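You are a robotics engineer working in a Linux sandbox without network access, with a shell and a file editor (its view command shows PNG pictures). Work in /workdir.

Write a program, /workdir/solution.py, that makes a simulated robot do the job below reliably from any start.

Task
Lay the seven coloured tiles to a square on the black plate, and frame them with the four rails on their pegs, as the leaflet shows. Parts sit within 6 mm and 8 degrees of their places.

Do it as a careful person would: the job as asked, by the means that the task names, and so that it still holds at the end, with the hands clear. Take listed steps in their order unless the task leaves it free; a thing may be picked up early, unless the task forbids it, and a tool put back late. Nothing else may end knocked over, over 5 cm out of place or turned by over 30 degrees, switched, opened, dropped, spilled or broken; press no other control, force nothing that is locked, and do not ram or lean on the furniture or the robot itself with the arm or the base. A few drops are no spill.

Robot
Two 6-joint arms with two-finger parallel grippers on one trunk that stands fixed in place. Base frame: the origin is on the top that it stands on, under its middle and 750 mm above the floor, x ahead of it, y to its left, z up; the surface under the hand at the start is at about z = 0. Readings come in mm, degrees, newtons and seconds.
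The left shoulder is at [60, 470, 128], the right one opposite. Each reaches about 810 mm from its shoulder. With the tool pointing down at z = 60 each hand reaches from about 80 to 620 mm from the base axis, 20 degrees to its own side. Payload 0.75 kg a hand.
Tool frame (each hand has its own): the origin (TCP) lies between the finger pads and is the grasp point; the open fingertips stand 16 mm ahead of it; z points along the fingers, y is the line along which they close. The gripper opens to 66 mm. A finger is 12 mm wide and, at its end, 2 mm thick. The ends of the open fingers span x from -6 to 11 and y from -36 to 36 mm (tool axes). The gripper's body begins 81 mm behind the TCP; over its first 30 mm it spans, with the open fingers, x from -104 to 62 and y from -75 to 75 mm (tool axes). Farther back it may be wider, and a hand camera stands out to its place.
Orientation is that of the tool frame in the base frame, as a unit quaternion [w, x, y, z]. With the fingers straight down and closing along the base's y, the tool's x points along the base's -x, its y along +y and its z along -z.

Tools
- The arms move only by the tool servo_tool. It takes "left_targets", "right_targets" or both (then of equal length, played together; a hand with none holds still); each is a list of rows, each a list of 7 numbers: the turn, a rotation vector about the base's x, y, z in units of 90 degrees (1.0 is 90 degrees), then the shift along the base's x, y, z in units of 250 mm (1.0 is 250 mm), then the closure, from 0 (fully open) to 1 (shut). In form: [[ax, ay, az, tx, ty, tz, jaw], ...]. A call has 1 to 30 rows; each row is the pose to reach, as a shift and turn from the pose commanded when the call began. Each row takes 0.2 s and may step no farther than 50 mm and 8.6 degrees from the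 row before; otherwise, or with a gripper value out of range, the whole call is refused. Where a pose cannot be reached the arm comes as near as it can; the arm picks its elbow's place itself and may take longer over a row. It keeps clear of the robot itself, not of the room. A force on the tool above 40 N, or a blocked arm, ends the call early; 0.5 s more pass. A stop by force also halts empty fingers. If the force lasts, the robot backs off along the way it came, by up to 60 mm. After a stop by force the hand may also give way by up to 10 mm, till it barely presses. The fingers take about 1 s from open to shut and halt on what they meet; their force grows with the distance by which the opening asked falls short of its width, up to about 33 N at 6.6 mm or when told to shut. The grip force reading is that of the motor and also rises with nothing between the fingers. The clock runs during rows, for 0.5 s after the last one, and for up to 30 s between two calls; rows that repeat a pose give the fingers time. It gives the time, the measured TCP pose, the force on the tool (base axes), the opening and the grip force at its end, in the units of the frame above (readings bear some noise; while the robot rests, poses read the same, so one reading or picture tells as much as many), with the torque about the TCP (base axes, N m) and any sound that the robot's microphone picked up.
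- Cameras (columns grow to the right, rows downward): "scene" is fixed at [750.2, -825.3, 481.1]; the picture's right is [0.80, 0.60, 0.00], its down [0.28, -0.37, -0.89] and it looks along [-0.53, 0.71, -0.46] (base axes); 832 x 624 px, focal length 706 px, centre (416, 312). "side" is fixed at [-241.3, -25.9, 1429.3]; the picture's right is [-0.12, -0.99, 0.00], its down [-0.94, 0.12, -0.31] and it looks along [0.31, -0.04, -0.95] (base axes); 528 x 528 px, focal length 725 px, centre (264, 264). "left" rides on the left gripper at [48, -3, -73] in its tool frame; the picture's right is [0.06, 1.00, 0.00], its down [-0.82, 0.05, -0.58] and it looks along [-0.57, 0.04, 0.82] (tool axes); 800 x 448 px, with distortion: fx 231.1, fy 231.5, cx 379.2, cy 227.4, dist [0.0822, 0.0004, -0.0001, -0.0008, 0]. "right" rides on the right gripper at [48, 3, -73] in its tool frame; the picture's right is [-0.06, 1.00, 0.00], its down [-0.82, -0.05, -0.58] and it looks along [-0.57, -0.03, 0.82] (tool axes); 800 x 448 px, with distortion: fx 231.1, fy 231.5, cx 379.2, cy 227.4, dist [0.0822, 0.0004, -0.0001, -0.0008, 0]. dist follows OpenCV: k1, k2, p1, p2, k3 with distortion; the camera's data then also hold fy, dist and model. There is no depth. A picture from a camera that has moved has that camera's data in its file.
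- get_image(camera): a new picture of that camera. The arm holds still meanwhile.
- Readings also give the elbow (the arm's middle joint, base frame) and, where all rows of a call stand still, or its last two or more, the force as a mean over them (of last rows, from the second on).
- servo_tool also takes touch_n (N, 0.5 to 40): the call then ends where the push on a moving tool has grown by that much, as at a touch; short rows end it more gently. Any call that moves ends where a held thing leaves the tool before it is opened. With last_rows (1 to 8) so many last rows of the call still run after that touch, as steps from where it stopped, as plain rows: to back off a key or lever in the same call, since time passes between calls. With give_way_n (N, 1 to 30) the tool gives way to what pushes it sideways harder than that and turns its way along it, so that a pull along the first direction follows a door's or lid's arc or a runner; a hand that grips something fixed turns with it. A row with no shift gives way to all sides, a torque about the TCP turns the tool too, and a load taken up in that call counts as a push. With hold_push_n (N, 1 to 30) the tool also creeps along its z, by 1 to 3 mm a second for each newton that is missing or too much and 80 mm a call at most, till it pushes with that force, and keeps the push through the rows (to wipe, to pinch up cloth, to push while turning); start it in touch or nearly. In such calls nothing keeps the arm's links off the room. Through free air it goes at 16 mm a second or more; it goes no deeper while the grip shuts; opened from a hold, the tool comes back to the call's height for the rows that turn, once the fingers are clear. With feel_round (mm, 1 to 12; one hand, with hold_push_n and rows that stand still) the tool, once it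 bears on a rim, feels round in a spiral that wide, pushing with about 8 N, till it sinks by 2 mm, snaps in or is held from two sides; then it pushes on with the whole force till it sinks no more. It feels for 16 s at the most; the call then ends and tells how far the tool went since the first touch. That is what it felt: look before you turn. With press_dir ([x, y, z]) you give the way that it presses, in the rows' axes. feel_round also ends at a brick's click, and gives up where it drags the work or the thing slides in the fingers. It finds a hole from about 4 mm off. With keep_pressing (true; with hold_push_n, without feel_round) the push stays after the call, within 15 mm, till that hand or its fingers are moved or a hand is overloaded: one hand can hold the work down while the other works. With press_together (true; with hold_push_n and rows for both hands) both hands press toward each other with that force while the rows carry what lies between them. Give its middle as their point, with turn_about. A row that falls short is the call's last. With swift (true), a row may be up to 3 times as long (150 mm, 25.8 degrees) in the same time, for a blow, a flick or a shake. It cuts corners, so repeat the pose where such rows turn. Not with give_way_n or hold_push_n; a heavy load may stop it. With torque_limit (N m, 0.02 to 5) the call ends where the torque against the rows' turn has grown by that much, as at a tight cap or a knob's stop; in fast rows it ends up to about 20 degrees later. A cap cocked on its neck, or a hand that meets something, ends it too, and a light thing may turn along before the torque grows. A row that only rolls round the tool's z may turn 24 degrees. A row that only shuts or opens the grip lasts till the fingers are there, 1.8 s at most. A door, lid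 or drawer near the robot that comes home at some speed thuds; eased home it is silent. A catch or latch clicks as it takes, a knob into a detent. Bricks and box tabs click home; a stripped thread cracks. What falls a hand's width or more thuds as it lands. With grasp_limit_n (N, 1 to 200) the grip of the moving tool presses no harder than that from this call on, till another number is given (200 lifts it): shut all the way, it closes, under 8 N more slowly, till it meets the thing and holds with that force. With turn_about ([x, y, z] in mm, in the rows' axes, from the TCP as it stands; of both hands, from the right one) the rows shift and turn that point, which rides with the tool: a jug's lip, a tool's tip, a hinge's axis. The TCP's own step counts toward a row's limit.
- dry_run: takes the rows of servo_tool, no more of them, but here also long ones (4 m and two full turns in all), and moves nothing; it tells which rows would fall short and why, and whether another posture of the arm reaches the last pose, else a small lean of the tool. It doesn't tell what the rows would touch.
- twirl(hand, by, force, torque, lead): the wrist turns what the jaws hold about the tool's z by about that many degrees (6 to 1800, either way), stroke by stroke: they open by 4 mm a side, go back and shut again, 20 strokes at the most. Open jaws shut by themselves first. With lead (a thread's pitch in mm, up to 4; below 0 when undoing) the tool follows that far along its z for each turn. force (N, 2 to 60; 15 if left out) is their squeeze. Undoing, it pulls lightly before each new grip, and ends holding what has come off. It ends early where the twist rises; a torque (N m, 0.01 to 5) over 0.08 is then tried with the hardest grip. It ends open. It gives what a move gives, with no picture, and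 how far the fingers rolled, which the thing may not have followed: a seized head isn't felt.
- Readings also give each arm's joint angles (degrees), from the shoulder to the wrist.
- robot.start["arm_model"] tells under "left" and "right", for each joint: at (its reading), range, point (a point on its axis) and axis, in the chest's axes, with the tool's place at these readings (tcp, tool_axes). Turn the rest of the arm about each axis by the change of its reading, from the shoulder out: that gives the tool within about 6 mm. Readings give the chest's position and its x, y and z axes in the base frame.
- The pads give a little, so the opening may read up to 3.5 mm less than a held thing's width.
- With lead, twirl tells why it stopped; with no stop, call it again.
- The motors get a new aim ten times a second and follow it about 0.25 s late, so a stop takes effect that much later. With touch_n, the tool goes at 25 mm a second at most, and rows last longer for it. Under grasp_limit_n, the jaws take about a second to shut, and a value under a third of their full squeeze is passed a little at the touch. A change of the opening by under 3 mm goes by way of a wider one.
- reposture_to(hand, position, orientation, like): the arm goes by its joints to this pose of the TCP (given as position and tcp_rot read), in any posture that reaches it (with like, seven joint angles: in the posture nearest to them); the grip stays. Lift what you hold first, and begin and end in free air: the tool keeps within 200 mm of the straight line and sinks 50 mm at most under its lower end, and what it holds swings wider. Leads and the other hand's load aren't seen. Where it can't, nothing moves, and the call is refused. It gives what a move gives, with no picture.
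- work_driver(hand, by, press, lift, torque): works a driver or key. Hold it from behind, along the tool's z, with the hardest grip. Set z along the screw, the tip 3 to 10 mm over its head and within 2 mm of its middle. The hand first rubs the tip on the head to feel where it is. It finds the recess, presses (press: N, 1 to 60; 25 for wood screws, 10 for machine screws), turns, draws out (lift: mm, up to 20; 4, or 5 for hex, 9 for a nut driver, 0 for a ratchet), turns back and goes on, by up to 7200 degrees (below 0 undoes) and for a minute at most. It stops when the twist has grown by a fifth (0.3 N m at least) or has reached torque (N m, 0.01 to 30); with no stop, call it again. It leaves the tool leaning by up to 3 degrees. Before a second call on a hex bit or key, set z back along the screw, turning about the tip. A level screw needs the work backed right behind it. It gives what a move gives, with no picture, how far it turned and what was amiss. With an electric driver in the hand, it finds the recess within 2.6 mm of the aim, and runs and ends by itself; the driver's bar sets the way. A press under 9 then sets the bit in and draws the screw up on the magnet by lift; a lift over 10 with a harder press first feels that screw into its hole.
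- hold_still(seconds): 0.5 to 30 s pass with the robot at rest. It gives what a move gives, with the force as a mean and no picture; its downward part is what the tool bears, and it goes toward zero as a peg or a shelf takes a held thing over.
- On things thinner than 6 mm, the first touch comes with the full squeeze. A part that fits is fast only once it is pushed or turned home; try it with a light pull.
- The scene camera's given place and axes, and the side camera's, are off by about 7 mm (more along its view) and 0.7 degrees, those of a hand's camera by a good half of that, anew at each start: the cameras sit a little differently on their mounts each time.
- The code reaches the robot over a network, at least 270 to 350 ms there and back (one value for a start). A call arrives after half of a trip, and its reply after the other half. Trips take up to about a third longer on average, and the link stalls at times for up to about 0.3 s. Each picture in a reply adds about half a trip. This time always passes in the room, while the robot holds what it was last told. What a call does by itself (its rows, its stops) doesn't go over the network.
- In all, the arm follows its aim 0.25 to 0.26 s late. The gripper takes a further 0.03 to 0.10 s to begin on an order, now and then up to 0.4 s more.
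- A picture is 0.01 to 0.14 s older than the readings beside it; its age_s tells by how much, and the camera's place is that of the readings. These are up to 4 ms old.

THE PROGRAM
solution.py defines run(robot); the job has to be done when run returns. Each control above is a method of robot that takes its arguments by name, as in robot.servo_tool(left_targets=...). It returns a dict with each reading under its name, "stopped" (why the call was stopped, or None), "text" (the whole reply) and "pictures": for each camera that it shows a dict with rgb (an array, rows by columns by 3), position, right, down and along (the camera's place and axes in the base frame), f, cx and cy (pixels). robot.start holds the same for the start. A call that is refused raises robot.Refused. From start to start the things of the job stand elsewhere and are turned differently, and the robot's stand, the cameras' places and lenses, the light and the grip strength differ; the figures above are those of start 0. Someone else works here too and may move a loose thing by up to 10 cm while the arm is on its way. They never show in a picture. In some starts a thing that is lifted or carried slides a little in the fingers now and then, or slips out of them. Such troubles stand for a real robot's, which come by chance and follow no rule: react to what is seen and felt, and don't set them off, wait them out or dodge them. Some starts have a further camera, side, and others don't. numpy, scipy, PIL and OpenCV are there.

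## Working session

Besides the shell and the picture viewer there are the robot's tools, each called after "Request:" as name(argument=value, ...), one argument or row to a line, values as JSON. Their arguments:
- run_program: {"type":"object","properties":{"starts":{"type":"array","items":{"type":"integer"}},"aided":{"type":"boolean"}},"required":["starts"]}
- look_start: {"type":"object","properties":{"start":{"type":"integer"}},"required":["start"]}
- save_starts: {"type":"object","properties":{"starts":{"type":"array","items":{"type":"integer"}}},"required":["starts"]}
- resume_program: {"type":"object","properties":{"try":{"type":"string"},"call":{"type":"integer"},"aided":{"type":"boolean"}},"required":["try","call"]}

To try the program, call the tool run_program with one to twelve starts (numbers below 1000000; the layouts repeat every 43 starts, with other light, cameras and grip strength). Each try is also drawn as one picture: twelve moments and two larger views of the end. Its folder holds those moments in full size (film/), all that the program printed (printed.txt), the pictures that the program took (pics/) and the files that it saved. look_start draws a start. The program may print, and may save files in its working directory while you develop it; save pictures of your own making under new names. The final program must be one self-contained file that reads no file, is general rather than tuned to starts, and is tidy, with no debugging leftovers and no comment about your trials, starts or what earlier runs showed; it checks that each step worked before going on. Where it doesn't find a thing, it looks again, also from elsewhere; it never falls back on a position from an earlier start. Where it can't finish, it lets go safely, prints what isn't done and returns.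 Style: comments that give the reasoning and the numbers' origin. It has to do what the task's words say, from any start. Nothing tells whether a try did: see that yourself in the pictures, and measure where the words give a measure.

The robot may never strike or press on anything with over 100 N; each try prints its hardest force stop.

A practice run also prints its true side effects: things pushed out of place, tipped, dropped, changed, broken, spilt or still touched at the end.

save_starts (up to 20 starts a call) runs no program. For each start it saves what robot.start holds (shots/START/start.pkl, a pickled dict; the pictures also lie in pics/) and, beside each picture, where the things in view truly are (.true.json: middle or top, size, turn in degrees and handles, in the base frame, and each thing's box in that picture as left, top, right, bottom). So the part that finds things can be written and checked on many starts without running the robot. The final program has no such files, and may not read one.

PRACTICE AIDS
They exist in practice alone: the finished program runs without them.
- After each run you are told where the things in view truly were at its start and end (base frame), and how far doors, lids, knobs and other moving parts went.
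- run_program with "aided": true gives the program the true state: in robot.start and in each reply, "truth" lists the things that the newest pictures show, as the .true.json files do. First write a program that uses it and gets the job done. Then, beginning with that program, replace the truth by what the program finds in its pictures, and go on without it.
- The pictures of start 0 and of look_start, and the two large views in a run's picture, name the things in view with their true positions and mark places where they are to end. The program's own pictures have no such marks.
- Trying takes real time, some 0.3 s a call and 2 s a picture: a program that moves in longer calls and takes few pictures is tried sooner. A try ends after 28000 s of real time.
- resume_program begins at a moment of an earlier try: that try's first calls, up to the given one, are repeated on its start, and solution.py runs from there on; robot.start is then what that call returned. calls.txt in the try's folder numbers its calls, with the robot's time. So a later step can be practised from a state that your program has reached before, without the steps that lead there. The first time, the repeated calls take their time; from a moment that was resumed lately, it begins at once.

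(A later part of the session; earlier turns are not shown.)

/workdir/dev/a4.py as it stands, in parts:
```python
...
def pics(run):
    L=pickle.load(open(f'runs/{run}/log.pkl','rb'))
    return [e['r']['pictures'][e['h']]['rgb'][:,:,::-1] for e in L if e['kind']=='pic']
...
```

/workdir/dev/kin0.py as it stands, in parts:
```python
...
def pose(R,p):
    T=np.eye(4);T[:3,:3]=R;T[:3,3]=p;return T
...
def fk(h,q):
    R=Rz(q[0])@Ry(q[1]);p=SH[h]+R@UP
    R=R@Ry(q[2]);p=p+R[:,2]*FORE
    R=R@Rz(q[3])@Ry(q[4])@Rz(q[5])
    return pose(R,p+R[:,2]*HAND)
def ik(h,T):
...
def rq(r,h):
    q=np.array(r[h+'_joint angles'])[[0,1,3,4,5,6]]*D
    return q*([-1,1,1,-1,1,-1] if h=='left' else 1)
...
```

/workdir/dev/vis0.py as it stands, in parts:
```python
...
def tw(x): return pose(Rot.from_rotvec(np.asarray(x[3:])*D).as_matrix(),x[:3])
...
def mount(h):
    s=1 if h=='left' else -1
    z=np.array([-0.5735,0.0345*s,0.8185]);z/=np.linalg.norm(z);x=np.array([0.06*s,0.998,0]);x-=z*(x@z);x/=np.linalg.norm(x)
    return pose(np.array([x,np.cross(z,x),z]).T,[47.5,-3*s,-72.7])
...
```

```bash
cd /workdir && cat dev/e3.py dev/a7.py && cat tab.py
```

```text
def run(robot):
    log=[]
    try: main(robot,log)
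    finally: pickle.dump(log,open("log.pkl","wb"))
def main(robot,log):
    rng=np.random.default_rng(1)
    A={h:Arm(robot,h,log) for h in SH}
    sg={'left':1,'right':-1}
    for h in A:
        T=A[h].cmd.copy();T[2,3]=260;A[h].go(T)
        A[h].go(down(0,[280,400*sg[h],260]))
    def sh(T,d): T=T.copy();T[:3,3]+=d;return T
    for h,a in A.items():
        for x,y,yaw in [(230,200,-20),(200,260,-50),(260,230,-90)]:
            for jaw in (0,.45,.73,.92):
                a.go(down(yaw*sg[h],[x,y*sg[h],130],0,25),jaw=jaw,hold=2);a.pic('finger')
        T0=down(-50*sg[h],[320,(20 if h=='left' else 90)*sg[h],80]);q0=ik(h,T0)
        a.go(T0,jaw=0)
        for i in range(6):
            a.go(sh(T0,np.r_[rng.uniform(-8,8,2),15]),tag='up');a.go(T0,mm=5.1,tag='rep')
        amp=np.array([.6,1.5,1.2,1,1.2,1])*D
        for i in range(6):
            a.go(sh(T0,rng.uniform(-10,10,3)),tag='up')
            a.play([fk(h,q0+amp*k) for k in (.5,1,1,0,-.75,-.75,.5,.5,-.3,-.3,.15,0)],tag='dither')
        for i in range(6):
            a.go(sh(T0,rng.uniform(-10,10,3)),tag='up')
            a.play([fk(h,q0+amp*k) for k in (.7,1.4,1.4,1,.5,0)],tag='oneside')
        a.go(sh(T0,[0,0,20]));a.go(T0,mm=5.1,tag='z')
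        for i in range(1,13): a.go(sh(T0,[0,0,-1.0*i]),tag='z')
        for i in range(1,13): a.go(sh(T0,[1.0*i,0,-12]),tag='x')
        for i in range(1,13): a.go(sh(T0,[12,-sg[h]*i,-12]),tag='y')
        a.go(down(0,[280,400*sg[h],260]))
from vis0 import *
import json
def plate_edges(sh,Tcp,gap,reach):
    # Tcp: plate->camera
    eye=inv(Tcp)[:3,3];P=[];N=[]
    for k in range(4):
        R=Rz(k*np.pi/2);z=0 if eye@R[:,0]>100 else 10
        t=np.arange(-94,95,5.);t=t[np.abs(t)>(45 if k==2 else -1)];P.append(np.c_[100+0*t,t,z+0*t]@R.T);N.append(np.tile(R[:,0],(len(t),1)))
    P=np.vstack(P);N=np.vstack(N);Tn=np.cross([0,0,1],N)
    u=sh.px(ap(Tcp,P));t=sh.px(ap(Tcp,P+Tn*.1))-u;n=np.c_[t[:,1],-t[:,0]];n/=np.linalg.norm(n,axis=1)[:,None]+1e-9
    n*=np.sign(np.sum(n*(sh.px(ap(Tcp,P+N*.1))-u),1))[:,None]
    ok=sh.free(u,gap)&(ap(Tcp,P)[:,2]>20);P,u,n=P[ok],u[ok],n[ok]
    if not len(P): return P,u,n
    s=np.arange(-reach-2,reach+2.1,.5);c=sh.at(u[:,None]+s[None,:,None]*n[:,None])
    y=c[...,0]*1.0+c[...,1]*.5-c[...,2]*.5
    g=(y[:,6:-2]-y[:,2:-6])*(np.abs(c[:,:-8,0]-c[:,:-8,2])<30)*(c[:,:-8,0]<130)
    j=g[:,1:-1].argmax(1)+1;i=np.arange(len(j));a,b,d=g[i,j-1],g[i,j],g[i,j+1]
    o=s[j+4]+.25*(a-d)/np.minimum(a-2*b+d,-1e-6);m=u+o[:,None]*n
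    ok=(b>18)&sh.free(m,gap)&(np.abs(o)<reach)
    return P[ok],m[ok],n[ok]
def fit(sh,Tcp,T0,P,m,n,Q=None,q=None,sc=1):
    def f(x):
        T=tw(x)@Tcp;r=[np.sum((sh.px(ap(T,P))-m)*n,1)/0.5]
        if Q is not None and len(Q): r.append((sh.px(ap(T,Q))-q).ravel()/0.25)
        r.append(lg(T@inv(T0))/[20,20,20,6,6,6]);return np.concatenate(r)
    o=least_squares(f,np.zeros(6),loss='cauchy',f_scale=sc)
    return tw(o.x)@Tcp,o
def peg(sh,Tcp,Q,gap,reach):
    a=np.linspace(0,2*np.pi,12,endpoint=False);ring=sh.px(ap(Tcp,Q+4.0*np.c_[np.cos(a),np.sin(a),0*a]));c=ring.mean(0)
    if not sh.free(ring,gap).all() or ap(Tcp,Q)[2]<20: return
    r=int(np.abs(ring-c).max()+reach);x0,y0=np.maximum(np.round(c).astype(int)-r,0);w=sh.rgb[y0:y0+2*r+1,x0:x0+2*r+1]
    R=w[...,0];bg=np.percentile(R,35);top=np.percentile(R[R>bg+30],40) if (R>bg+30).sum()>4 else 0
    if top<bg+35: return
    big=cv2.resize(R,None,fx=4,fy=4,interpolation=cv2.INTER_LINEAR)
    k,lab,st,ce=cv2.connectedComponentsWithStats((big>bg+.4*(top-bg)).astype(np.uint8))
    A=cv2.contourArea(ring.astype(np.float32))*16
    for i in range(1,k):
        if .5<st[i,4]/A<1.7 and st[i,0]>0 and st[i,1]>0 and st[i,0]+st[i,2]<big.shape[1] and st[i,1]+st[i,3]<big.shape[0]:
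            return (ce[i]+.5)/4-.5+[x0,y0]-(c-sh.px(ap(Tcp,Q))),st[i,4]/A
def pegs(x): return np.array([Rz(k*np.pi/2)@[x[0],t,x[3]] for k in range(4) for t in x[1:3]])
if __name__=='__main__':
  out=[];px=[73.4,54.1,-35.9,17.8]
  for run,c in (('008_start3',(280,25)),('008_start9',(280,25)),('008_start8',(280,-25))):
    L=pickle.load(open(f'runs/{run}/log.pkl','rb'));W=pose(np.eye(3),[*c,0]);ims=[]
    for e in L:
        if e['kind']!='pic': continue
        h=e['h'];sh=Shot(e['r']['pictures'][h]);gap=e['last'][h+'_finger_gap'];T0=inv(sh.C)@W;T=T0
        for reach,sc in ((35,10),(20,5),(8,2),(3,1)):
            P,m,n=plate_edges(sh,T,gap,reach)
            if len(P)<10: break
            T,o=fit(sh,T,T0,P,m,n,sc=sc)
        else:
            for reach in (10,4):
                Q=[];q=[];ar=[]
                for Qi in pegs(px):
                    g=peg(sh,T,Qi,gap,reach)
                    if g: Q.append(Qi);q.append(g[0]);ar.append(g[1])
                Q=np.array(Q);q=np.array(q)
                if len(Q)>1: T,o=fit(sh,T,T0,P,m,n,Q,q,sc=3);P,m,n=plate_edges(sh,T,gap,4)
            out.append(dict(run=run,h=h,sh=sh,T=T,W=W,P=P,m=m,n=n,Q=Q,q=q,e=e,ar=ar))
            im=sh.rgb.astype(np.uint8)[:,:,::-1].copy()
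            for u in m: cv2.circle(im,tuple(u.astype(int)),2,(0,0,255),-1)
            for u in sh.px(ap(T,pegs(px))): cv2.circle(im,tuple(np.clip(u,-99,999).astype(int)),3,(255,0,0),-1)
            for u in q: cv2.circle(im,tuple(u.astype(int)),8,(0,255,0),1)
            ims.append(im)
    if run=='008_start3': cv2.imwrite('v/a.png',cv2.resize(np.vstack([np.hstack(ims[i:i+3]) for i in range(3,12,3)]),None,fx=.6,fy=.6,interpolation=cv2.INTER_AREA))
  for o in out: o['sh'].rgb=None
  pickle.dump(out,open('dev/pl.pkl','wb'));print(len(out),np.mean([len(o['Q']) for o in out]),np.median(sum([o['ar'] for o in out],[])))
import json,pickle,os,sys
for s in sorted(map(int,os.listdir('shots'))):
    t=json.load(open(f'shots/{s}/pics/000_scene.true.json'))['things']
    d=pickle.load(open(f'shots/{s}/start.pkl','rb'))
    o=[]
    for x in t:
        if 'size' in x and 'reader' not in x['name']:
            n=x['name'].replace('frame ','').replace(' tile','').replace(' triangle','')[:3]
            o.append(f"{n}({x['centre'][0]:.0f},{x['centre'][1]:.0f},{x['centre'][2]:.0f}|{x['yaw']:.0f}{'T' if x['tilt'] else ''})")
    print(s,' '.join(o),list(d['pictures']),d['pictures']['scene']['position'])
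```

View /workdir/start0/pics/000_scene.png

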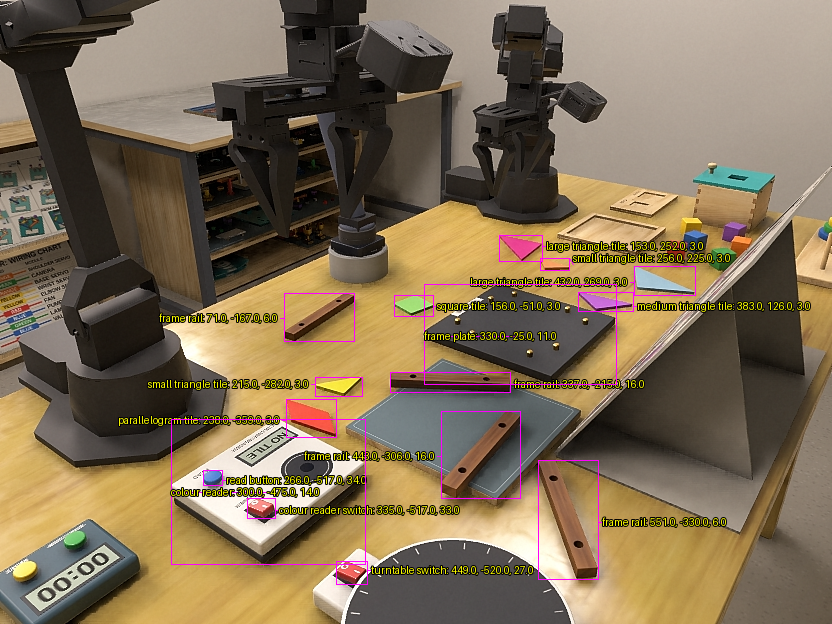

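View /workdir/start0/pics/000_left.png

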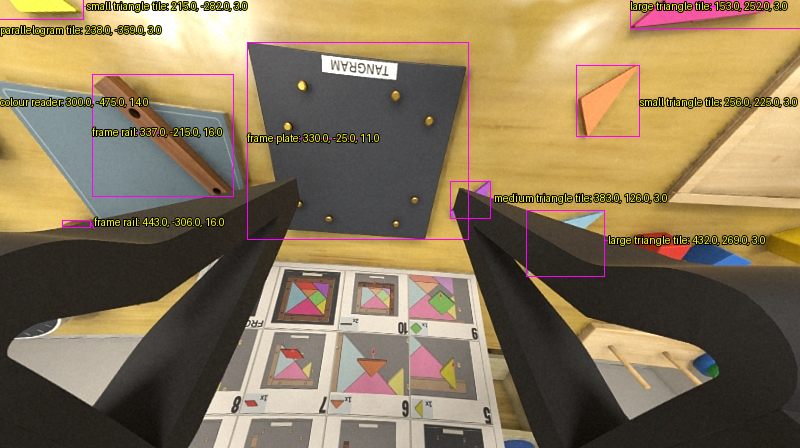

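```bash
cd /workdir && python3 tab.py | cut -c1-290 | head -43; cat dev/a6.py; python3 -c "
import json
print(json.dumps(json.load(open('shots/2/pics/000_scene.true.json')))[:2500])"
```

```text
0 rai(71,-167,6|96) rai(337,-215,16|-147) rai(443,-306,16|94) rai(551,-330,6|132) lar(153,252,3|89) lar(432,269,3|-72) sma(215,-282,3|-86) sma(256,225,3|123) par(238,-359,3|-87) med(383,126,3|-90) squ(156,-51,3|166) pla(330,-25,11|-90) ['scene', 'right', 'left', 'side'] [ 750.2 -825.3  481
1 rai(304,-274,16|-96) rai(355,-305,16|-87) rai(403,-285,16|-96) rai(453,-290,16|-96) lar(118,268,3|31) lar(444,279,3|-102) sma(179,-371,3|-9) sma(320,206,3|136) par(214,-201,3|6) med(360,124,3|-89) squ(107,-12,3|-28) pla(330,-25,11|-90) ['scene', 'right', 'left', 'side'] [  13.9 -827.8  5
2 rai(338,-318,6|1) rai(365,-206,16|-90) rai(422,-215,16|-84) rai(504,-291,10|69T) lar(219,315,3|-96) lar(384,303,3|-87) sma(146,-19,3|-132) sma(256,217,8|71) par(187,-149,3|169) med(153,100,3|42) squ(253,218,3|-29) pla(330,25,11|-90) tan(595,10,133|-90) rai(390,-206,5|-90) woo(415,425,15|
3 rai(278,-239,16|-100) rai(137,-206,6|-176) rai(365,-210,16|-90) rai(415,-210,16|-90) lar(133,272,3|-59) lar(283,300,3|-25) sma(121,0,6|127T) sma(170,257,8|31) par(155,-260,3|-98) med(308,177,3|-94) squ(89,22,3|-66) pla(280,25,11|-90) tan(545,10,133|-90) rai(340,-210,5|-90) ['scene', 'rig
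4 rai(256,-140,6|-88) rai(91,45,6|92) rai(347,-176,16|-35) rai(465,-160,16|-90) lar(109,253,3|-34) lar(366,363,3|-103) sma(191,-93,3|-102) sma(244,360,3|134) par(73,-161,3|23) med(362,248,3|-75) squ(227,220,3|169) pla(330,75,11|-90) rai(390,-160,5|-90) tan(606,62,133|-89) ['scene', 'right'
5 rai(89,-243,6|-71) rai(300,-289,16|116) rai(415,-310,16|-90) rai(520,-343,13|-13T) lar(292,169,3|143) lar(427,208,3|-93) sma(94,-42,3|-35) sma(167,60,3|100) par(185,-298,3|-13) med(422,89,3|95) squ(258,97,3|-27) woo(395,465,15|-55) woo(470,485,15|-102) woo(425,395,15|-110) pos(430,605,40
6 rai(370,-132,16|88) rai(287,-270,6|171) rai(422,-240,16|-81) rai(462,-160,16|-89) lar(192,359,3|124) lar(493,360,3|-114) sma(262,226,8|111) sma(155,211,3|-16) par(177,-134,3|-162) med(430,237,3|112) squ(265,241,3|-48) pla(330,75,11|-90) rai(387,-162,5|-89) woo(415,475,15|-78) tan(601,64,
7 rai(315,-160,16|-90) rai(365,-160,16|-90) rai(535,-242,6|78) rai(454,-196,16|-107) lar(141,334,3|59) lar(378,362,3|-120) sma(136,86,3|-23) sma(603,335,3|-15) par(181,-198,3|17) med(322,238,3|-82) squ(222,222,3|-3) pla(330,75,11|-90) rai(390,-160,5|-90) tan(595,60,133|-90) woo(415,475,15|
8 rai(265,-226,16|-75) rai(315,-260,16|-90) rai(365,-260,16|-90) rai(415,-260,16|-90) lar(70,241,3|-112) lar(330,246,3|-74) sma(123,-212,3|66) sma(372,125,3|-21) par(134,-326,3|-133) med(332,149,3|-89) squ(110,136,3|-74) pla(280,-25,11|-90) tan(555,-39,133|-90) ['scene', 'right', 'left', '
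9 rai(84,-89,6|-103) rai(227,-129,14|0T) rai(345,-221,16|75) rai(397,-163,16|89) lar(129,307,3|1) lar(443,297,3|-75) sma(166,-197,3|-50) sma(259,279,3|94) par(154,-263,3|-89) med(302,198,3|-77) squ(112,29,3|-172) pla(280,25,11|-90) tan(545,10,133|-90) rai(340,-210,5|-90) ['scene', 'right',
10 rai(151,-143,6|78) rai(352,-246,16|-88) rai(402,-244,16|-88) rai(452,-242,16|-88) lar(138,219,3|84) lar(432,248,3|-96) sma(169,-18,3|45) sma(299,280,3|96) par(197,-279,3|90) med(352,145,3|-111) squ(188,115,3|-9) pla(330,-25,11|-90) rai(377,-245,5|-88) tan(602,-39,133|-92) woo(415,375,15
11 rai(315,-160,16|-90) rai(352,-180,16|92) rai(415,-160,16|-90) rai(506,-212,14|-151T) lar(114,155,3|-63) lar(298,349,3|5) sma(200,-94,3|-46) sma(407,340,3|4) par(78,-162,3|68) med(365,232,3|-97) squ(266,238,3|-71) pla(330,75,11|-90) rai(390,-160,5|-90) tan(606,61,133|-90) ['scene', 'righ
12 rai(2,-267,6|58) rai(315,-310,16|-90) rai(365,-310,16|-90) rai(242,-281,16|-56) lar(135,187,3|80) lar(415,226,3|-115) sma(199,91,3|76) sma(294,156,3|77) par(108,-289,3|177) med(304,79,3|-104) squ(87,-50,3|68) pla(280,-75,11|-90) tan(545,-90,133|-90) ['scene', 'right', 'left', 'side'] [ 
13 rai(124,-225,6|-104) rai(315,-310,16|-90) rai(366,-420,10|-176T) rai(415,-310,16|-90) lar(153,200,3|39) lar(418,217,3|152) sma(100,32,3|-66) sma(186,114,3|-26) par(141,-355,3|-65) med(299,94,3|-91) squ(276,171,3|-42) pla(280,-75,11|-90) rai(340,-310,5|-90) tan(556,-84,133|-90) ['scene',
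14 rai(315,-210,16|-90) rai(365,-210,16|-90) rai(124,-28,6|137) rai(547,-236,12|10T) lar(230,255,3|-161) lar(472,318,3|163) sma(174,-141,3|112) sma(339,246,3|-64) par(152,-323,3|159) med(389,203,3|104) squ(128,173,3|89) pla(330,25,11|-90) rai(390,-210,5|-90) tan(595,10,133|-90) ['scene', '
15 rai(93,-36,6|77) rai(362,-262,16|-91) rai(412,-263,16|-91) rai(514,-314,13|-1T) lar(266,246,3|-85) lar(402,258,3|-101) sma(240,-361,3|-96) sma(301,260,3|-78) par(88,-177,3|-154) med(377,136,3|-111) squ(156,144,3|78) pla(330,-25,11|-90) tan(595,-40,133|-90) rai(387,-262,5|-91) ['scene', 
16 rai(262,-113,13|42T) rai(365,-160,16|-90) rai(461,-249,16|50) rai(163,-46,6|-91) lar(123,268,3|-65) lar(300,357,3|-54) sma(138,-246,3|-92) sma(483,397,3|100) par(236,-214,3|-99) med(384,222,3|-87) squ(267,233,3|111) pla(330,75,11|-90) tan(599,44,133|-89) rai(390,-160,5|-90) ['scene', 'r
17 rai(292,-230,16|-112) rai(79,-106,6|34) rai(386,-295,16|99) rai(465,-260,16|-90) lar(128,32,3|-153) lar(435,275,3|-105) sma(204,-251,3|133) sma(224,214,3|155) par(225,-342,3|102) med(382,148,3|-78) squ(236,123,3|-126) woo(425,445,15|-110) woo(395,515,15|-55) woo(470,535,15|-102) woo(415
18 rai(383,-91,9|178T) rai(359,-203,16|-91) rai(409,-204,16|-91) rai(478,-303,16|-55T) lar(199,306,3|47) lar(524,337,3|-135) sma(123,-183,3|57) sma(207,176,3|35) par(213,-279,3|-106) med(337,187,3|-86) squ(79,137,3|56) pla(330,25,11|-90) tan(595,10,133|-90) rai(384,-204,5|-91) woo(415,425,
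19 rai(334,-131,16|-119) rai(177,-114,9|-46T) rai(408,-177,16|-88) rai(458,-175,16|-88) lar(109,327,3|-80) lar(482,377,3|82) sma(158,127,3|-45) sma(258,309,3|-58) par(167,-227,3|-115) med(385,279,3|179) squ(226,-110,3|-87) pla(330,75,11|-90) rai(383,-178,5|-88) tan(595,60,133|-90) ['scene'
20 rai(109,-302,6|-58) rai(365,-210,16|-90) rai(415,-210,16|-90) rai(191,-131,6|12) lar(225,252,3|165) lar(469,301,3|-87) sma(148,-44,3|-120) sma(340,309,3|-72) par(216,-205,3|103) med(376,196,3|-73) squ(161,78,3|-32) pla(330,25,11|-90) tan(601,-10,133|-89) rai(390,-210,5|-90) ['scene', 'r
21 rai(275,-113,14|-3T) rai(149,52,6|-99) rai(395,-98,16|-79) rai(473,-197,16|-70) lar(215,417,3|-119) lar(425,407,3|140) sma(207,-183,3|-19) sma(230,284,3|33) par(109,-145,3|32) med(343,281,3|-87) squ(166,196,3|-73) rai(390,-110,5|-90) pla(330,125,11|-90) tan(605,123,133|-90) ['scene', 'r
22 rai(315,-160,16|-90) rai(427,-200,16|90) rai(151,-98,6|-152) rai(465,-160,16|-90) lar(195,346,3|-19) lar(432,354,3|-96) sma(156,136,3|43) sma(336,375,3|-84) par(181,-241,3|122) med(364,227,3|-92) squ(258,238,3|-108) rai(390,-160,5|-90) pla(330,75,11|-90) tan(604,128,133|-90) ['scene', '
23 rai(241,-322,6|-178) rai(423,-308,15|-166T) rai(492,-224,16|-2T) rai(207,-139,6|28) lar(173,255,3|-17) lar(426,319,3|-95) sma(125,-262,5|64T) sma(109,130,3|178) par(196,-261,3|-95) med(369,198,3|-112) squ(136,-38,3|-55) pla(330,25,11|-90) rai(390,-210,5|-90) tan(595,10,133|-90) ['scene'
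24 rai(177,-50,6|-95) rai(356,-147,16|-104) rai(316,-263,9|-5T) rai(416,-158,16|-95) lar(135,285,3|-51) lar(437,392,3|86) sma(159,102,3|-158) sma(429,244,3|135) par(169,-248,3|170) med(280,277,3|68) squ(278,363,3|141) rai(341,-151,5|-95) pla(330,75,11|-90) tan(595,56,133|-91) woo(415,475,1
25 rai(494,-286,6|37) rai(49,-220,6|-106) rai(365,-210,16|-90) rai(417,-139,16|-95) lar(115,280,3|106) lar(318,318,3|-80) sma(130,-130,3|-180) sma(198,170,3|6) par(185,-271,3|-83) med(82,131,3|149) squ(108,-2,3|-16) pla(280,25,11|-90) tan(553,40,133|-90) rai(340,-210,5|-90) ['scene', 'righ
26 rai(315,-160,16|-90) rai(115,-251,6|-104) rai(475,192,6|91) rai(527,-253,6|-139) lar(201,325,3|-173) lar(336,368,3|-91) sma(209,-86,3|75) sma(595,332,3|77) par(236,-218,3|-82) med(281,225,3|-82) squ(172,98,3|1) rai(390,-160,5|-90) pla(330,75,11|-90) tan(603,44,133|-88) ['scene', 'right'
27 rai(312,-232,16|-89) rai(362,-231,16|-89) rai(412,-230,16|-89) rai(552,-257,11|-179T) lar(165,278,3|25) lar(480,285,3|-92) sma(220,-203,3|-71) sma(295,311,3|-51) par(192,-288,3|-110) med(360,187,3|-66) squ(149,108,3|43) pla(330,25,11|-90) rai(387,-231,5|-89) ['scene', 'right', 'left', '
28 rai(258,-212,16|-95) rai(307,-216,16|-95) rai(357,-220,16|-95) rai(407,-224,16|-95) lar(187,325,3|-89) lar(397,323,3|14) sma(151,-208,3|-119) sma(124,155,3|6) par(41,-304,3|-123) med(276,213,3|-89) squ(284,324,3|71) rai(332,-218,5|-95) pla(280,25,11|-90) tan(545,10,133|-90) ['scene', 'r
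29 rai(146,84,6|-84) rai(322,-245,16|18) rai(415,-160,16|-90) rai(465,-160,16|-90) lar(262,382,3|-85) lar(456,366,3|132) sma(202,-254,3|132) sma(236,284,5|94T) par(181,-110,3|-50) med(356,231,3|-98) squ(232,245,3|-13) rai(390,-160,5|-90) pla(330,75,11|-90) woo(415,475,15|-78) tan(603,62,13
30 rai(312,-160,16|-77) rai(363,-107,16|-90) rai(411,-192,16|-92) rai(463,-107,16|-90) lar(160,355,3|-87) lar(424,418,3|-92) sma(158,9,3|-7) sma(276,414,3|-107) par(103,-143,3|105) med(334,307,3|-81) squ(116,210,3|74) rai(388,-107,5|-90) pla(330,125,11|-90) tan(602,190,133|-89) ['scene', '
31 rai(381,-194,16|-91) rai(319,-190,16|100) rai(544,-256,6|180) rai(114,14,6|105) lar(134,162,3|104) lar(425,364,3|-110) sma(220,-211,3|-3) sma(297,227,3|-149) par(77,-149,3|-23) med(387,244,3|-88) squ(209,-74,3|-13) pla(330,75,11|-90) rai(375,-152,5|-93) tan(600,75,133|-88) ['scene', 'ri
32 rai(312,-241,16|87) rai(365,-260,16|-90) rai(415,-260,16|-90) rai(502,-343,12|-83T) lar(145,263,3|-150) lar(441,285,3|-91) sma(137,122,3|-153) sma(320,290,3|-102) par(205,-303,3|-58) med(327,120,3|-85) squ(148,28,3|5) pla(330,-25,11|-90) rai(390,-260,5|-90) tan(604,-31,133|-91) ['scene'
33 rai(250,-96,12|178T) rai(365,-160,16|-90) rai(415,-160,16|-90) rai(465,-160,16|-90) lar(234,355,3|144) lar(513,376,3|-19) sma(165,-279,3|-3) sma(121,211,3|163) par(238,-194,3|-85) med(385,280,3|-86) squ(138,127,3|121) rai(390,-160,5|-90) pla(330,75,11|-90) ['scene', 'right', 'left', 'si
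34 rai(405,-220,16|-91) rai(78,-188,6|-73) rai(360,-303,16|-79) rai(588,-319,6|-47) lar(218,243,3|156) lar(381,181,3|59) sma(174,-327,3|-178) sma(207,169,3|-144) par(221,-256,3|-87) med(551,245,3|68) squ(122,103,3|126) woo(425,445,15|-110) woo(395,515,15|-55) woo(415,375,15|-78) ['scene', 
35 rai(203,-315,6|0) rai(373,-193,16|96) rai(415,-210,16|-90) rai(508,-252,14|-159T) lar(238,322,3|89) lar(449,313,3|-98) sma(74,-159,3|34) sma(396,192,3|-172) par(209,-211,3|-169) med(353,188,3|-93) squ(165,28,3|-46) pla(330,25,11|-90) tan(595,10,133|-90) rai(390,-210,5|-90) ['scene', 'ri
36 rai(266,-207,14|13T) rai(361,-125,16|89) rai(415,-160,16|-90) rai(465,-160,16|-90) lar(118,287,3|32) lar(447,363,3|-65) sma(173,-157,3|155) sma(236,274,3|-6) par(199,-88,3|-95) med(379,229,3|-99) squ(126,125,3|-174) pla(330,75,11|-90) rai(390,-160,5|-90) ['scene', 'right', 'left', 'side
37 rai(298,-247,16|-87) rai(84,-330,6|152) rai(398,-243,16|-87) rai(453,-285,16|-88) lar(237,235,3|-176) lar(434,262,3|-79) sma(166,-62,3|58) sma(452,309,3|140) par(224,-213,3|14) med(322,140,3|-91) squ(102,79,3|154) pla(330,-25,11|-90) rai(373,-244,5|-87) ['scene', 'right', 'left', 'side'
38 rai(245,-153,12|-173T) rai(365,-160,16|-90) rai(415,-160,16|-90) rai(465,-160,16|-90) lar(206,331,3|31) lar(392,375,3|-81) sma(227,-83,3|118) sma(408,278,3|77) par(189,-249,3|90) med(174,99,3|-168) squ(282,254,3|-33) rai(390,-160,5|-90) pla(330,75,11|-90) ['scene', 'right', 'left', 'sid
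39 rai(25,-113,6|151) rai(273,-210,16|41) rai(361,-245,16|-90) rai(435,-297,16|-125) lar(89,293,3|-18) lar(320,321,3|-169) sma(165,-190,3|-102) sma(534,282,3|33) par(49,-288,3|-22) med(324,196,3|-105) squ(171,185,3|-166) pla(280,25,11|-90) tan(545,10,133|-90) rai(340,-210,5|-90) ['scene', 
40 rai(315,-210,16|-90) rai(365,-210,16|-90) rai(404,-276,16|86) rai(484,-306,16|123T) lar(94,196,3|171) lar(459,314,3|-33) sma(215,-153,3|-80) sma(306,212,3|-141) par(32,-166,3|80) med(369,189,3|-108) squ(152,100,3|-9) pla(330,25,11|-90) rai(390,-210,5|-90) tan(596,11,133|-90) ['scene', '
41 rai(400,-219,16|93) rai(362,-245,16|-89) rai(598,-346,6|-40) rai(462,-244,16|-89) lar(117,258,3|117) lar(459,259,3|-107) sma(218,-257,3|162) sma(288,256,3|-53) par(149,-270,3|-6) med(361,136,3|-88) squ(131,7,3|104) pla(330,-25,11|-90) tan(595,-40,133|-90) rai(387,-245,5|-89) ['scene', '
42 rai(108,93,6|-139) rai(408,-230,16|106) rai(465,5,11|99T) rai(465,-160,16|-90) lar(289,355,3|-79) lar(538,377,3|105) sma(168,-75,3|166) sma(87,222,3|-83) par(232,-233,3|-90) med(377,244,3|-91) squ(269,256,3|-33) pla(330,75,11|-90) rai(390,-160,5|-90) tan(595,60,133|-90) woo(415,475,15|-
import sys; sys.path.insert(0,'dev')
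from kin0 import *
import cv2
from scipy.optimize import least_squares
from scipy.ndimage import map_coordinates
np.set_printoptions(precision=2,suppress=True,linewidth=200)
G=pickle.load(open('dev/fg.pkl','rb'))
p0=G[0][4];K=np.array([[p0['f'],0,p0['cx']],[0,p0['fy'],p0['cy']],[0,0,1]]);dist=np.array(p0['dist'])
def und(uv): return cv2.undistortPointsIter(np.asarray(uv,float).reshape(-1,1,2),K,dist,None,None,(3,30,1e-9)).reshape(-1,2)
def mount(h):
    s=1 if h=='left' else -1
    z=np.array([-0.5735,0.0345*s,0.8185]);z/=np.linalg.norm(z);x=np.array([0.06*s,0.998,0]);x-=z*(x@z);x/=np.linalg.norm(x)
    return pose(np.array([x,np.cross(z,x),z]).T,[47.5,-3*s,-72.7])
obs=[]
for run,h,gap,g,p,_ in G:
    thr=1.45*max(g[205,265-int(gap-66)],g[210,495+int(gap-66)])
    m=(cv2.GaussianBlur(g,(0,0),0.7)<thr).astype(np.uint8)
    for side in (-1,1):
        # tip: top-most dark pixel on that side of the middle
        xm=int(385+side*gap*1.15)
        sub=m[150:260,xm-18:xm+18];ys,xs=np.nonzero(sub);i=ys.argmin();tx,ty=xs[ys==ys[i]].mean()+xm-18,ys[i]+150
        def scan(pts,d):
            out=[]
            for q in pts:
                s=np.arange(-14,14.1,0.25);pr=map_coordinates(g,[q[1]+s*d[1],q[0]+s*d[0]],order=1)
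                j=np.argmax(pr<thr)
                if j<12 or j>len(s)-14: continue
                lo,hi=pr[j+8:j+12].mean(),pr[j-12:j-9].mean()
                if hi-lo<50: continue
                k=j-12+np.argmax(pr[j-12:]<(lo+hi)/2);f=(pr[k-1]-(lo+hi)/2)/(pr[k-1]-pr[k]);out.append(q+(s[k-1]+f*.25)*np.array(d))
            return np.array(out)
        up=scan([np.array([tx+side*k,ty+0.3*k]) for k in range(6,50,2)],(0,1))
        tip=scan([np.array([tx,ty+k]) for k in range(4,14,1)],(side,0))
        inn=scan([np.array([tx+side*(k-20)*(0.08+gap*0.0045),ty+k]) for k in range(28,150,4)],(side,0))
        for n,o in enumerate((up,tip,inn)):
            if len(o)>3: obs.append((run,h,gap,side,n,und(o)))
        #print(run,h,gap,side,tx,ty,len(up),len(tip),len(inn))
keys=sorted({o[:2] for o in obs})
def lines(x):
    # each line by two points at fixed z (or x for the tip edge)
    return [np.array([[x[0],x[1],16],[x[2],x[3],-14]]),np.array([[6,x[4],x[5]],[-6,x[6],x[7]]]),np.array([[x[8],x[9],16],[x[10],x[11],-34]])]
def res(x,show=False):
    r=[];Ls=lines(x)
    for run,h,gap,side,n,u in obs:
        k=keys.index((run,h));d=x[12+6*k:18+6*k];M=mount(h);M=pose(Rot.from_rotvec(d[3:]*D).as_matrix()@M[:3,:3],M[:3,3]+d[:3])
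        P=Ls[n].copy();P[:,1]=side*(P[:,1]+gap/2);P=(P-M[:3,3])@M[:3,:3]
        l=np.cross(P[0],P[1]);l/=np.hypot(*l[:2]);e=(u@l[:2]+l[2])*231
        r.append(e/0.3)
        if show and abs(e.mean())>0.25: print(run,h,gap,side,n,len(e),e.mean().round(2),e.std().round(2))
    r.append((x[12:].reshape(-1,6)/[2.5,2.5,2.5,.3,.3,.3]).ravel())
    return np.concatenate(r)
x=np.r_[6,2,10,15,0,16,0,16,-6,0,-12,0,np.zeros(6*len(keys))]
o=least_squares(res,x,loss='soft_l1');x=o.x;r=res(x,True);print(r.std()*.3)
for L in lines(x): print(L.ravel())
for k,kk in enumerate(keys): print(kk,x[12+6*k:18+6*k])
{"time_s": 0.0, "things": [{"name": "frame rail", "centre": [338.0, -318.0, 6.0], "size": [146.0, 18.0, 12.0], "yaw": 1.0, "tilt": 0, "foot_top_z": [0.0, 12.0], "box": [347, 524, 535, 583]}, {"name": "frame rail", "centre": [365.0, -206.0, 16.0], "size": [146.0, 18.0, 12.0], "yaw": -90.0, "tilt": 0, "foot_top_z": [10.0, 22.0], "box": [476, 447, 540, 531]}, {"name": "frame rail", "centre": [422.0, -215.0, 16.0], "size": [146.0, 18.0, 12.0], "yaw": -84.0, "tilt": 0, "foot_top_z": [10.0, 22.0], "box": [553, 459, 591, 551]}, {"name": "frame rail", "centre": [504.0, -291.0, 10.0], "size": [146.0, 18.0, 12.0], "yaw": 69.0, "tilt": 36, "foot_top_z": [0.0, 20.0], "box": [602, 522, 722, 624]}, {"name": "large triangle tile", "centre": [219.0, 315.0, 3.0], "size": [89.0, 98.0, 5.0], "yaw": -96.0, "tilt": 0, "foot_top_z": [0.0, 5.0], "box": [470, 322, 529, 346]}, {"name": "large triangle tile", "centre": [384.0, 303.0, 3.0], "size": [89.0, 98.0, 5.0], "yaw": -87.0, "tilt": 0, "foot_top_z": [0.0, 5.0], "box": [585, 335, 651, 359]}, {"name": "small triangle tile", "centre": [146.0, -19.0, 3.0], "size": [49.0, 44.0, 5.0], "yaw": -132.0, "tilt": 0, "foot_top_z": [0.0, 5.0], "box": [344, 396, 394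, 411]}, {"name": "small triangle tile", "centre": [256.0, 217.0, 8.0], "size": [44.0, 49.0, 5.0], "yaw": 71.0, "tilt": 0, "foot_top_z": [5.0, 10.0], "box": [493, 343, 521, 359]}, {"name": "parallelogram tile", "centre": [187.0, -149.0, 3.0], "size": [35.0, 97.0, 5.0], "yaw": 169.0, "tilt": 0, "foot_top_z": [0.0, 5.0], "box": [316, 432, 388, 463]}, {"name": "medium triangle tile", "centre": [153.0, 100.0, 3.0], "size": [49.0, 88.0, 5.0], "yaw": 42.0, "tilt": 0, "foot_top_z": [0.0, 5.0], "box": [384, 362, 429, 384]}, {"name": "square tile", "centre": [253.0, 218.0, 3.0], "size": [45.0, 45.0, 5.0], "yaw": -29.0, "tilt": 0, "foot_top_z": [0.0, 5.0], "box": [489, 347, 534, 363]}, {"name": "frame plate", "centre": [330.0, 25.0, 11.0], "size": [200.0, 200.0, 22.0], "yaw": -90.0, "tilt": 0, "foot_top_z": [0.0, 22.0], "box": [420, 364, 636, 455]}, {"name": "tangram leaflet", "centre": [595.0, 10.0, 133.0], "size": [420.0, 193.0, 265.0], "yaw": -90.0, "tilt": 0, "foot_top_z": [0.0, 265.0], "box": [669, 202, 832, 553]}, {"name": "rail board", "centre": [390.0, -206.0, 5.0], "size": [190.0, 200.0, 10.0], "yaw": -90.0, "tilt": 0, "foot_top_z": [0.0, 10.0], "box": [390, 441, 669, 583]}, {"name": "wooden cube", "centre": [415.0, 425.0, 15.0], "size": [30.0, 30.0, 30.0], "yaw": -78.0, "tilt": 0,
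```

```bash
cd /workdir && rm -f dev/fg.pkl dev/pl2.pkl && cat > dev/b1.py <<'E'
from vis0 import *
L=pickle.load(open('runs/010_start3/log.pkl','rb'))
P=[e for e in L if e['kind']=='pic' and e['tag']=='finger' and e['h']=='left']
print(P[0]['r']['pictures']['left'].keys())
ims=[]
for j in range(4):
    st=np.array([P[i*4+j]['r']['pictures']['left']['rgb'] for i in range(3)])
    print([P[i*4+j]['last']['left_finger_gap'] for i in range(3)])
    m=st.max(0)
    ims.append(cv2.resize((255*(m[160:280,260:500]/255.)**.6).astype(np.uint8),None,fx=3,fy=3,interpolation=cv2.INTER_CUBIC))
cv2.imwrite('v/a.png',np.vstack([np.hstack(ims[:2]),np.hstack(ims[2:])])[:,:,::-1])
E
python3 dev/b1.py
```

```text
dict_keys(['position', 'right', 'down', 'along', 'f', 'cx', 'cy', 'fy', 'dist', 'model', 'age_s', 'rgb'])
[65.9, 65.9, 65.5]
[35.9, 35.9, 36.7]
[18.1, 18.1, 17.7]
[6.1, 6.1, 5.1]
```

View /workdir/v/a.png

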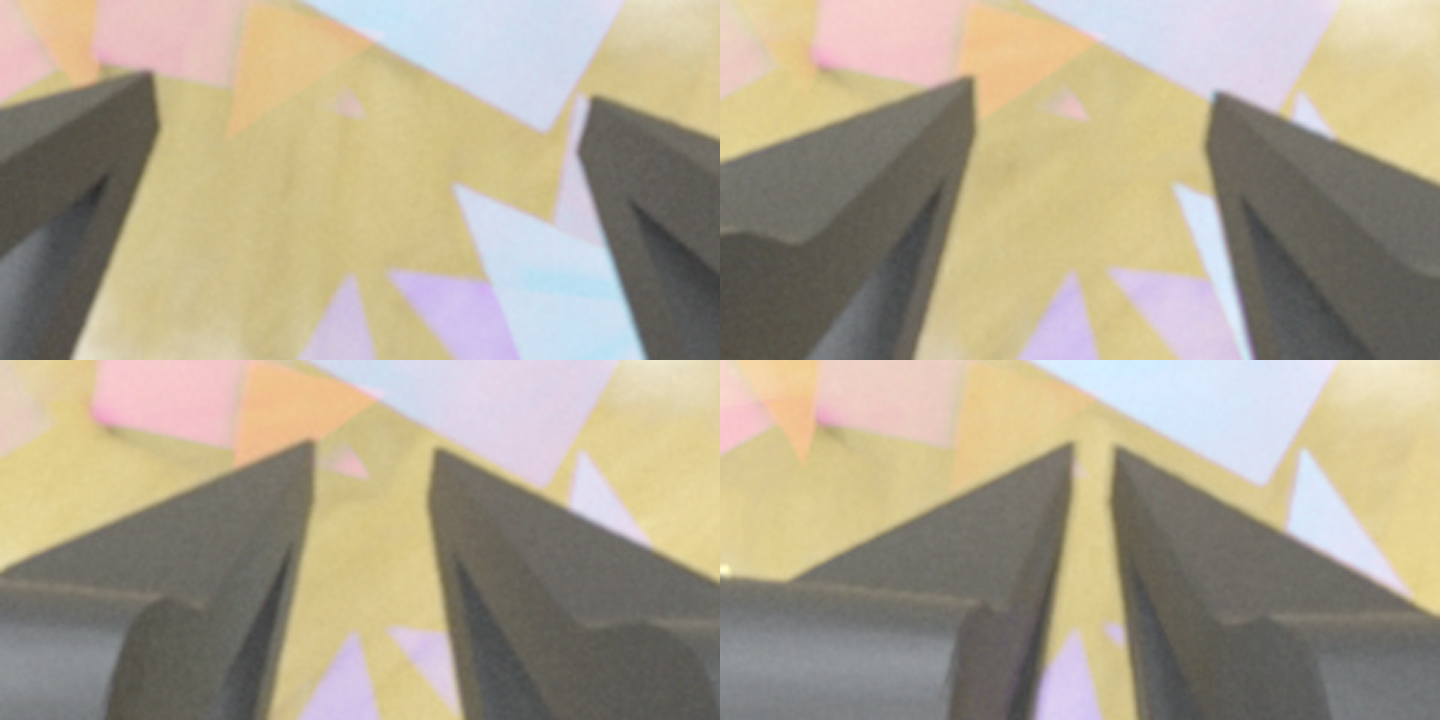

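```bash
cd /workdir && cat > dev/b2.py <<'E'
from vis0 import *
from scipy.ndimage import map_coordinates
obs=[]
for run in ('010_start3','010_start8','010_start9'):
  L=pickle.load(open(f'runs/{run}/log.pkl','rb'))
  for ie,e in enumerate(L):
    if e['kind']!='pic' or e['tag']!='finger': continue
    h=e['h'];p=e['r']['pictures'][h];gap=e['last'][h+'_finger_gap'];jaw=[x for x in L[:ie] if x['kind']=='move' and x['h']==h][-1]['jaw']
    K=np.array([[p['f'],0,p['cx']-.5],[0,p['fy'],p['cy']-.5],[0,0,1]]);dist=np.array(p['dist'])
    und=lambda uv: cv2.undistortPointsIter(np.asarray(uv,float).reshape(-1,1,2),K,dist,None,None,(3,30,1e-9)).reshape(-1,2)
    g=p['rgb'].max(2).astype(np.float32);thr=95
    m=(cv2.GaussianBlur(g,(0,0),0.7)<thr)
    # centre column between the fingers
    row=m[215];c0=385
    for side in (-1,1):
        fr=[c for c in range(360,410) if not m[235,c]];c0=int(np.mean(fr)) if gap<20 else 385
        xm=int(c0+side*gap*1.15)
        lo_,hi_=(xm-18,min(xm+18,c0)) if side<0 else (max(xm-18,c0),xm+18)
        sub=m[165:260,lo_:hi_];ys,xs=np.nonzero(sub);i=ys.argmin();tx,ty=xs[ys==ys[i]].mean()+lo_,ys[i]+165
        def scan(pts,d,R=14):
            out=[]
            for q in pts:
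                s=np.arange(-R,R+.1,0.25);pr=map_coordinates(g,[q[1]+s*d[1],q[0]+s*d[0]],order=1)
                js=np.nonzero((pr[:-1]>=thr)&(pr[1:]<thr))[0]
                if not len(js): continue
                j=js[0]+1
                if j<14 or j>len(s)-14: continue
                lo,hi=pr[j+8:j+12].mean(),pr[j-14:j-10].mean()
                if hi-lo<60: continue
                k=j-12+np.argmax(pr[j-12:]<(lo+hi)/2);f=(pr[k-1]-(lo+hi)/2)/(pr[k-1]-pr[k]);out.append(q+(s[k-1]+f*.25)*np.array(d))
            return np.array(out)
        up=scan([np.array([tx+side*k,ty+0.35*k]) for k in range(6,60,3)],(0,1))
        tip=scan([np.array([tx,ty+k]) for k in range(3,15,1)],(side,0),9)
        inn=scan([np.array([tx+side*(k-20)*(0.1+gap*0.004),ty+k]) for k in range(26,110,4)],(side,0))
        for n,o in enumerate((up,tip,inn)):
            if len(o)>3: obs.append((run,h,gap,side,n,und(o),jaw,ie))
pickle.dump(obs,open('dev/fobs.pkl','wb'));print(len(obs))
E
python3 dev/b2.py; cat > dev/b3.py <<'E'
from vis0 import *
obs=pickle.load(open('dev/fobs.pkl','rb'))
keys=sorted({o[:2] for o in obs});pics=sorted({(o[0],o[7]) for o in obs})
def lines(x):
    A=np.array([x[0],x[1],16+x[8]]);B=np.array([x[2],x[3],16+x[8]])
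    return [np.array([[x[0],x[9],16+x[8]],[x[4],x[5],-14]]),np.array([A,B]),np.array([B,[x[6],x[7],-34]])]
for mode in ('read','jaw','free'):
  def res(x,show=False):
    r=[];Ls=lines(x)
    for run,h,gap,side,n,u,jaw,ie in obs:
        k=keys.index((run,h));M=tw(x[12+6*k:18+6*k]);M0=mount(h);M=pose(M[:3,:3]@M0[:3,:3],M0[:3,3]+M[:3,3])
        if mode=='jaw': gap=65.9*(1-jaw)
        if mode=='free': gap=gap+x[48+pics.index((run,ie))]
        P=Ls[n].copy();P[:,1]=side*(P[:,1]+gap/2);P=(P-M[:3,3])@M[:3,:3]
        l=np.cross(P[0],P[1]);l/=np.hypot(*l[:2]);e=(u@l[:2]+l[2])*231
        r.append(e/0.3)
    if show: return np.concatenate(r)*.3
    r.append((x[12:48].reshape(-1,6)/[2.5,2.5,2.5,.3,.3,.3]).ravel());r.append(x[48:]/.4);r.append(x[10:12]);r.append([(x[0]+x[2])/2/3])
    return np.concatenate(r)
  x=np.r_[6,0,-6,0,15,15,-23,5,0,1,0,0,np.zeros(36+(len(pics) if mode=='free' else 0))]
  o=least_squares(res,x,loss='cauchy',max_nfev=25);x=o.x;r=res(x,True);print(mode,np.median(np.abs(r))*1.48)
  for L in lines(x): print(L.ravel())
  for k,kk in enumerate(keys): print(kk,x[12+6*k:18+6*k])
  if mode=='free':
    G={(o[0],o[7]):(o[2],o[6]) for o in obs}
    for i,p in enumerate(pics[:24]): print(G[p],round(G[p][0]+x[48+i],2),end=';')
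E
time python3 dev/b3.py
```

```text
402
read 0.16722870801002918
[  7.03   1.55  21.56  14.07  17.49 -14.  ]
[ 7.03 -0.01 21.56 -2.91 -0.04 21.56]
[ -2.91  -0.04  21.56 -23.15   5.63 -34.  ]
('010_start3', 'left') [ 4.39 -2.05 -1.91  0.21  0.35 -0.03]
('010_start3', 'right') [-1.94 -2.54  0.16  0.21  0.09  0.22]
('010_start8', 'left') [-0.89  0.37  2.07  0.1  -0.46 -0.07]
('010_start8', 'right') [ 1.25 -3.75 -4.55 -0.09 -0.05 -0.14]
('010_start9', 'left') [-0.37  0.61 -0.34  0.13 -0.26  0.09]
('010_start9', 'right') [-0.75 -2.75  1.87 -0.3  -0.03  0.23]
jaw 0.35322610296373
[  6.92   1.55  22.16  13.78  18.53 -14.  ]
[ 6.92  0.17 22.16 -3.13  0.13 22.16]
[ -3.13   0.13  22.16 -23.75   5.89 -34.  ]
('010_start3', 'left') [ 4.74 -2.25 -1.9   0.14  0.21 -0.09]
('010_start3', 'right') [-1.92 -2.65 -0.04  0.15  0.15  0.21]
('010_start8', 'left') [-0.85  0.46  2.14  0.15 -0.46 -0.05]
('010_start8', 'right') [ 1.49 -3.56 -4.71 -0.01 -0.1  -0.08]
('010_start9', 'left') [-0.43  0.6  -0.18  0.14 -0.22  0.08]
('010_start9', 'right') [-0.75 -2.79  2.   -0.33 -0.02  0.25]
free 0.1295603676865123
[  6.92   1.66  21.94  14.1   17.65 -14.  ]
[ 6.92  0.03 21.94 -3.02 -0.02 21.94]
[ -3.02  -0.02  21.94 -23.35   5.68 -34.  ]
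('010_start3', 'left') [ 5.51 -2.12 -3.9   0.23  0.3  -0.01]
('010_start3', 'right') [-1.98 -2.6   0.49  0.19  0.07  0.2 ]
('010_start8', 'left') [-1.06  0.37  2.69  0.09 -0.47 -0.07]
('010_start8', 'right') [ 1.25 -3.78 -4.26 -0.1  -0.08 -0.14]
('010_start9', 'left') [ 0.06  0.57 -0.9   0.12 -0.31  0.08]
('010_start9', 'right') [-0.83 -2.74  2.44 -0.29 -0.07  0.24]
(65.9, 0) 67.41;(35.9, 0.45) 36.77;(18.1, 0.73) 18.45;(6.1, 0.92) 6.27;(65.9, 0) 67.36;(35.9, 0.45) 36.77;(18.1, 0.73) 18.43;(6.1, 0.92) 6.29;(65.5, 0) 66.91;(36.7, 0.45) 37.34;(17.7, 0.73) 17.99;(5.1, 0.92) 5.41;(65.9, 0) 65.95;(35.9, 0.45) 35.92;(18.1, 0.73) 17.86;(6.1, 0.92) 5.89;(65.9, 0) 65.91;(35.9, 0.45) 35.9;(18.1, 0.73) 17.92;(6.1, 0.92) 5.95;(65.9, 0) 65.88;(35.9, 0.45) 35.89;(18.1, 0.73) 17.86;(6.1, 0.92) 5.91;
real	2m11.373s
user	2m19.987s
sys	0m0.156s
```

```bash
cd /workdir && cat > dev/b4.py <<'E'
from vis0 import *
def jac(h,q):
    T=fk(h,q);J=[]
    for j in range(6):
        d=np.zeros(6);d[j]=1e-5;U=fk(h,q+d);J.append(np.r_[U[:3,3]-T[:3,3],Rot.from_matrix(U[:3,:3]@T[:3,:3].T).as_rotvec()]/1e-5)
    return np.array(J).T
for run in ('010_start3','010_start8','010_start9'):
  L=pickle.load(open(f'runs/{run}/log.pkl','rb'))
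  for h in ('left','right'):
    M=[e for e in L if e['kind']=='move' and e['h']==h]
    qc=np.array([ik(h,e['cmd']) for e in M]);q=np.array([rq(e['r'],h) for e in M]);E=(qc-q)/D
    F=np.array([np.r_[e['r'][h+'_wrist_force'],np.array(e['r'][h+'_moment'])*1000] for e in M]);tau=np.array([jac(h,a).T@f for a,f in zip(q,F)])/1000
    I=[i for i,e in enumerate(M) if e['tag'] in ('up','rep','dither','oneside','x','y','z')]
    out=[]
    for j in range(6):
        a,b=np.polyfit(E[I,j],tau[I,j],1);out.append(f'{a:.2f}Nm/deg off{-b/a:5.2f} res{np.std(tau[I,j]/a-E[I,j]):.2f} span{np.ptp(E[I,j]):.1f}')
    print(run,h,' | '.join(out))
    if run=='010_start8' and h=='left':
        for i,e in enumerate(M):
            if e['tag'] in ('z','x','y') or i<14 and i%4==2: print(e['tag'],q[i]/D,E[i],F[i,:3])
E
python3 dev/b4.py; grep -m3 servo runs/010_start3/calls.txt | cut -c1-300
```

```text
1 1.2 s servo_tool
2 4.3 s servo_tool
3 5.4 s servo_toolTraceback (most recent call last):
  File "/workdir/dev/b4.py", line 11, in <module>
    qc=np.array([ik(h,e['cmd']) for e in M]);q=np.array([rq(e['r'],h) for e in M]);E=(qc-q)/D
ValueError: setting an array element with a sequence. The requested array has an inhomogeneous shape after 1 dimensions. The detected shape was (90,) + inhomogeneous part.
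```

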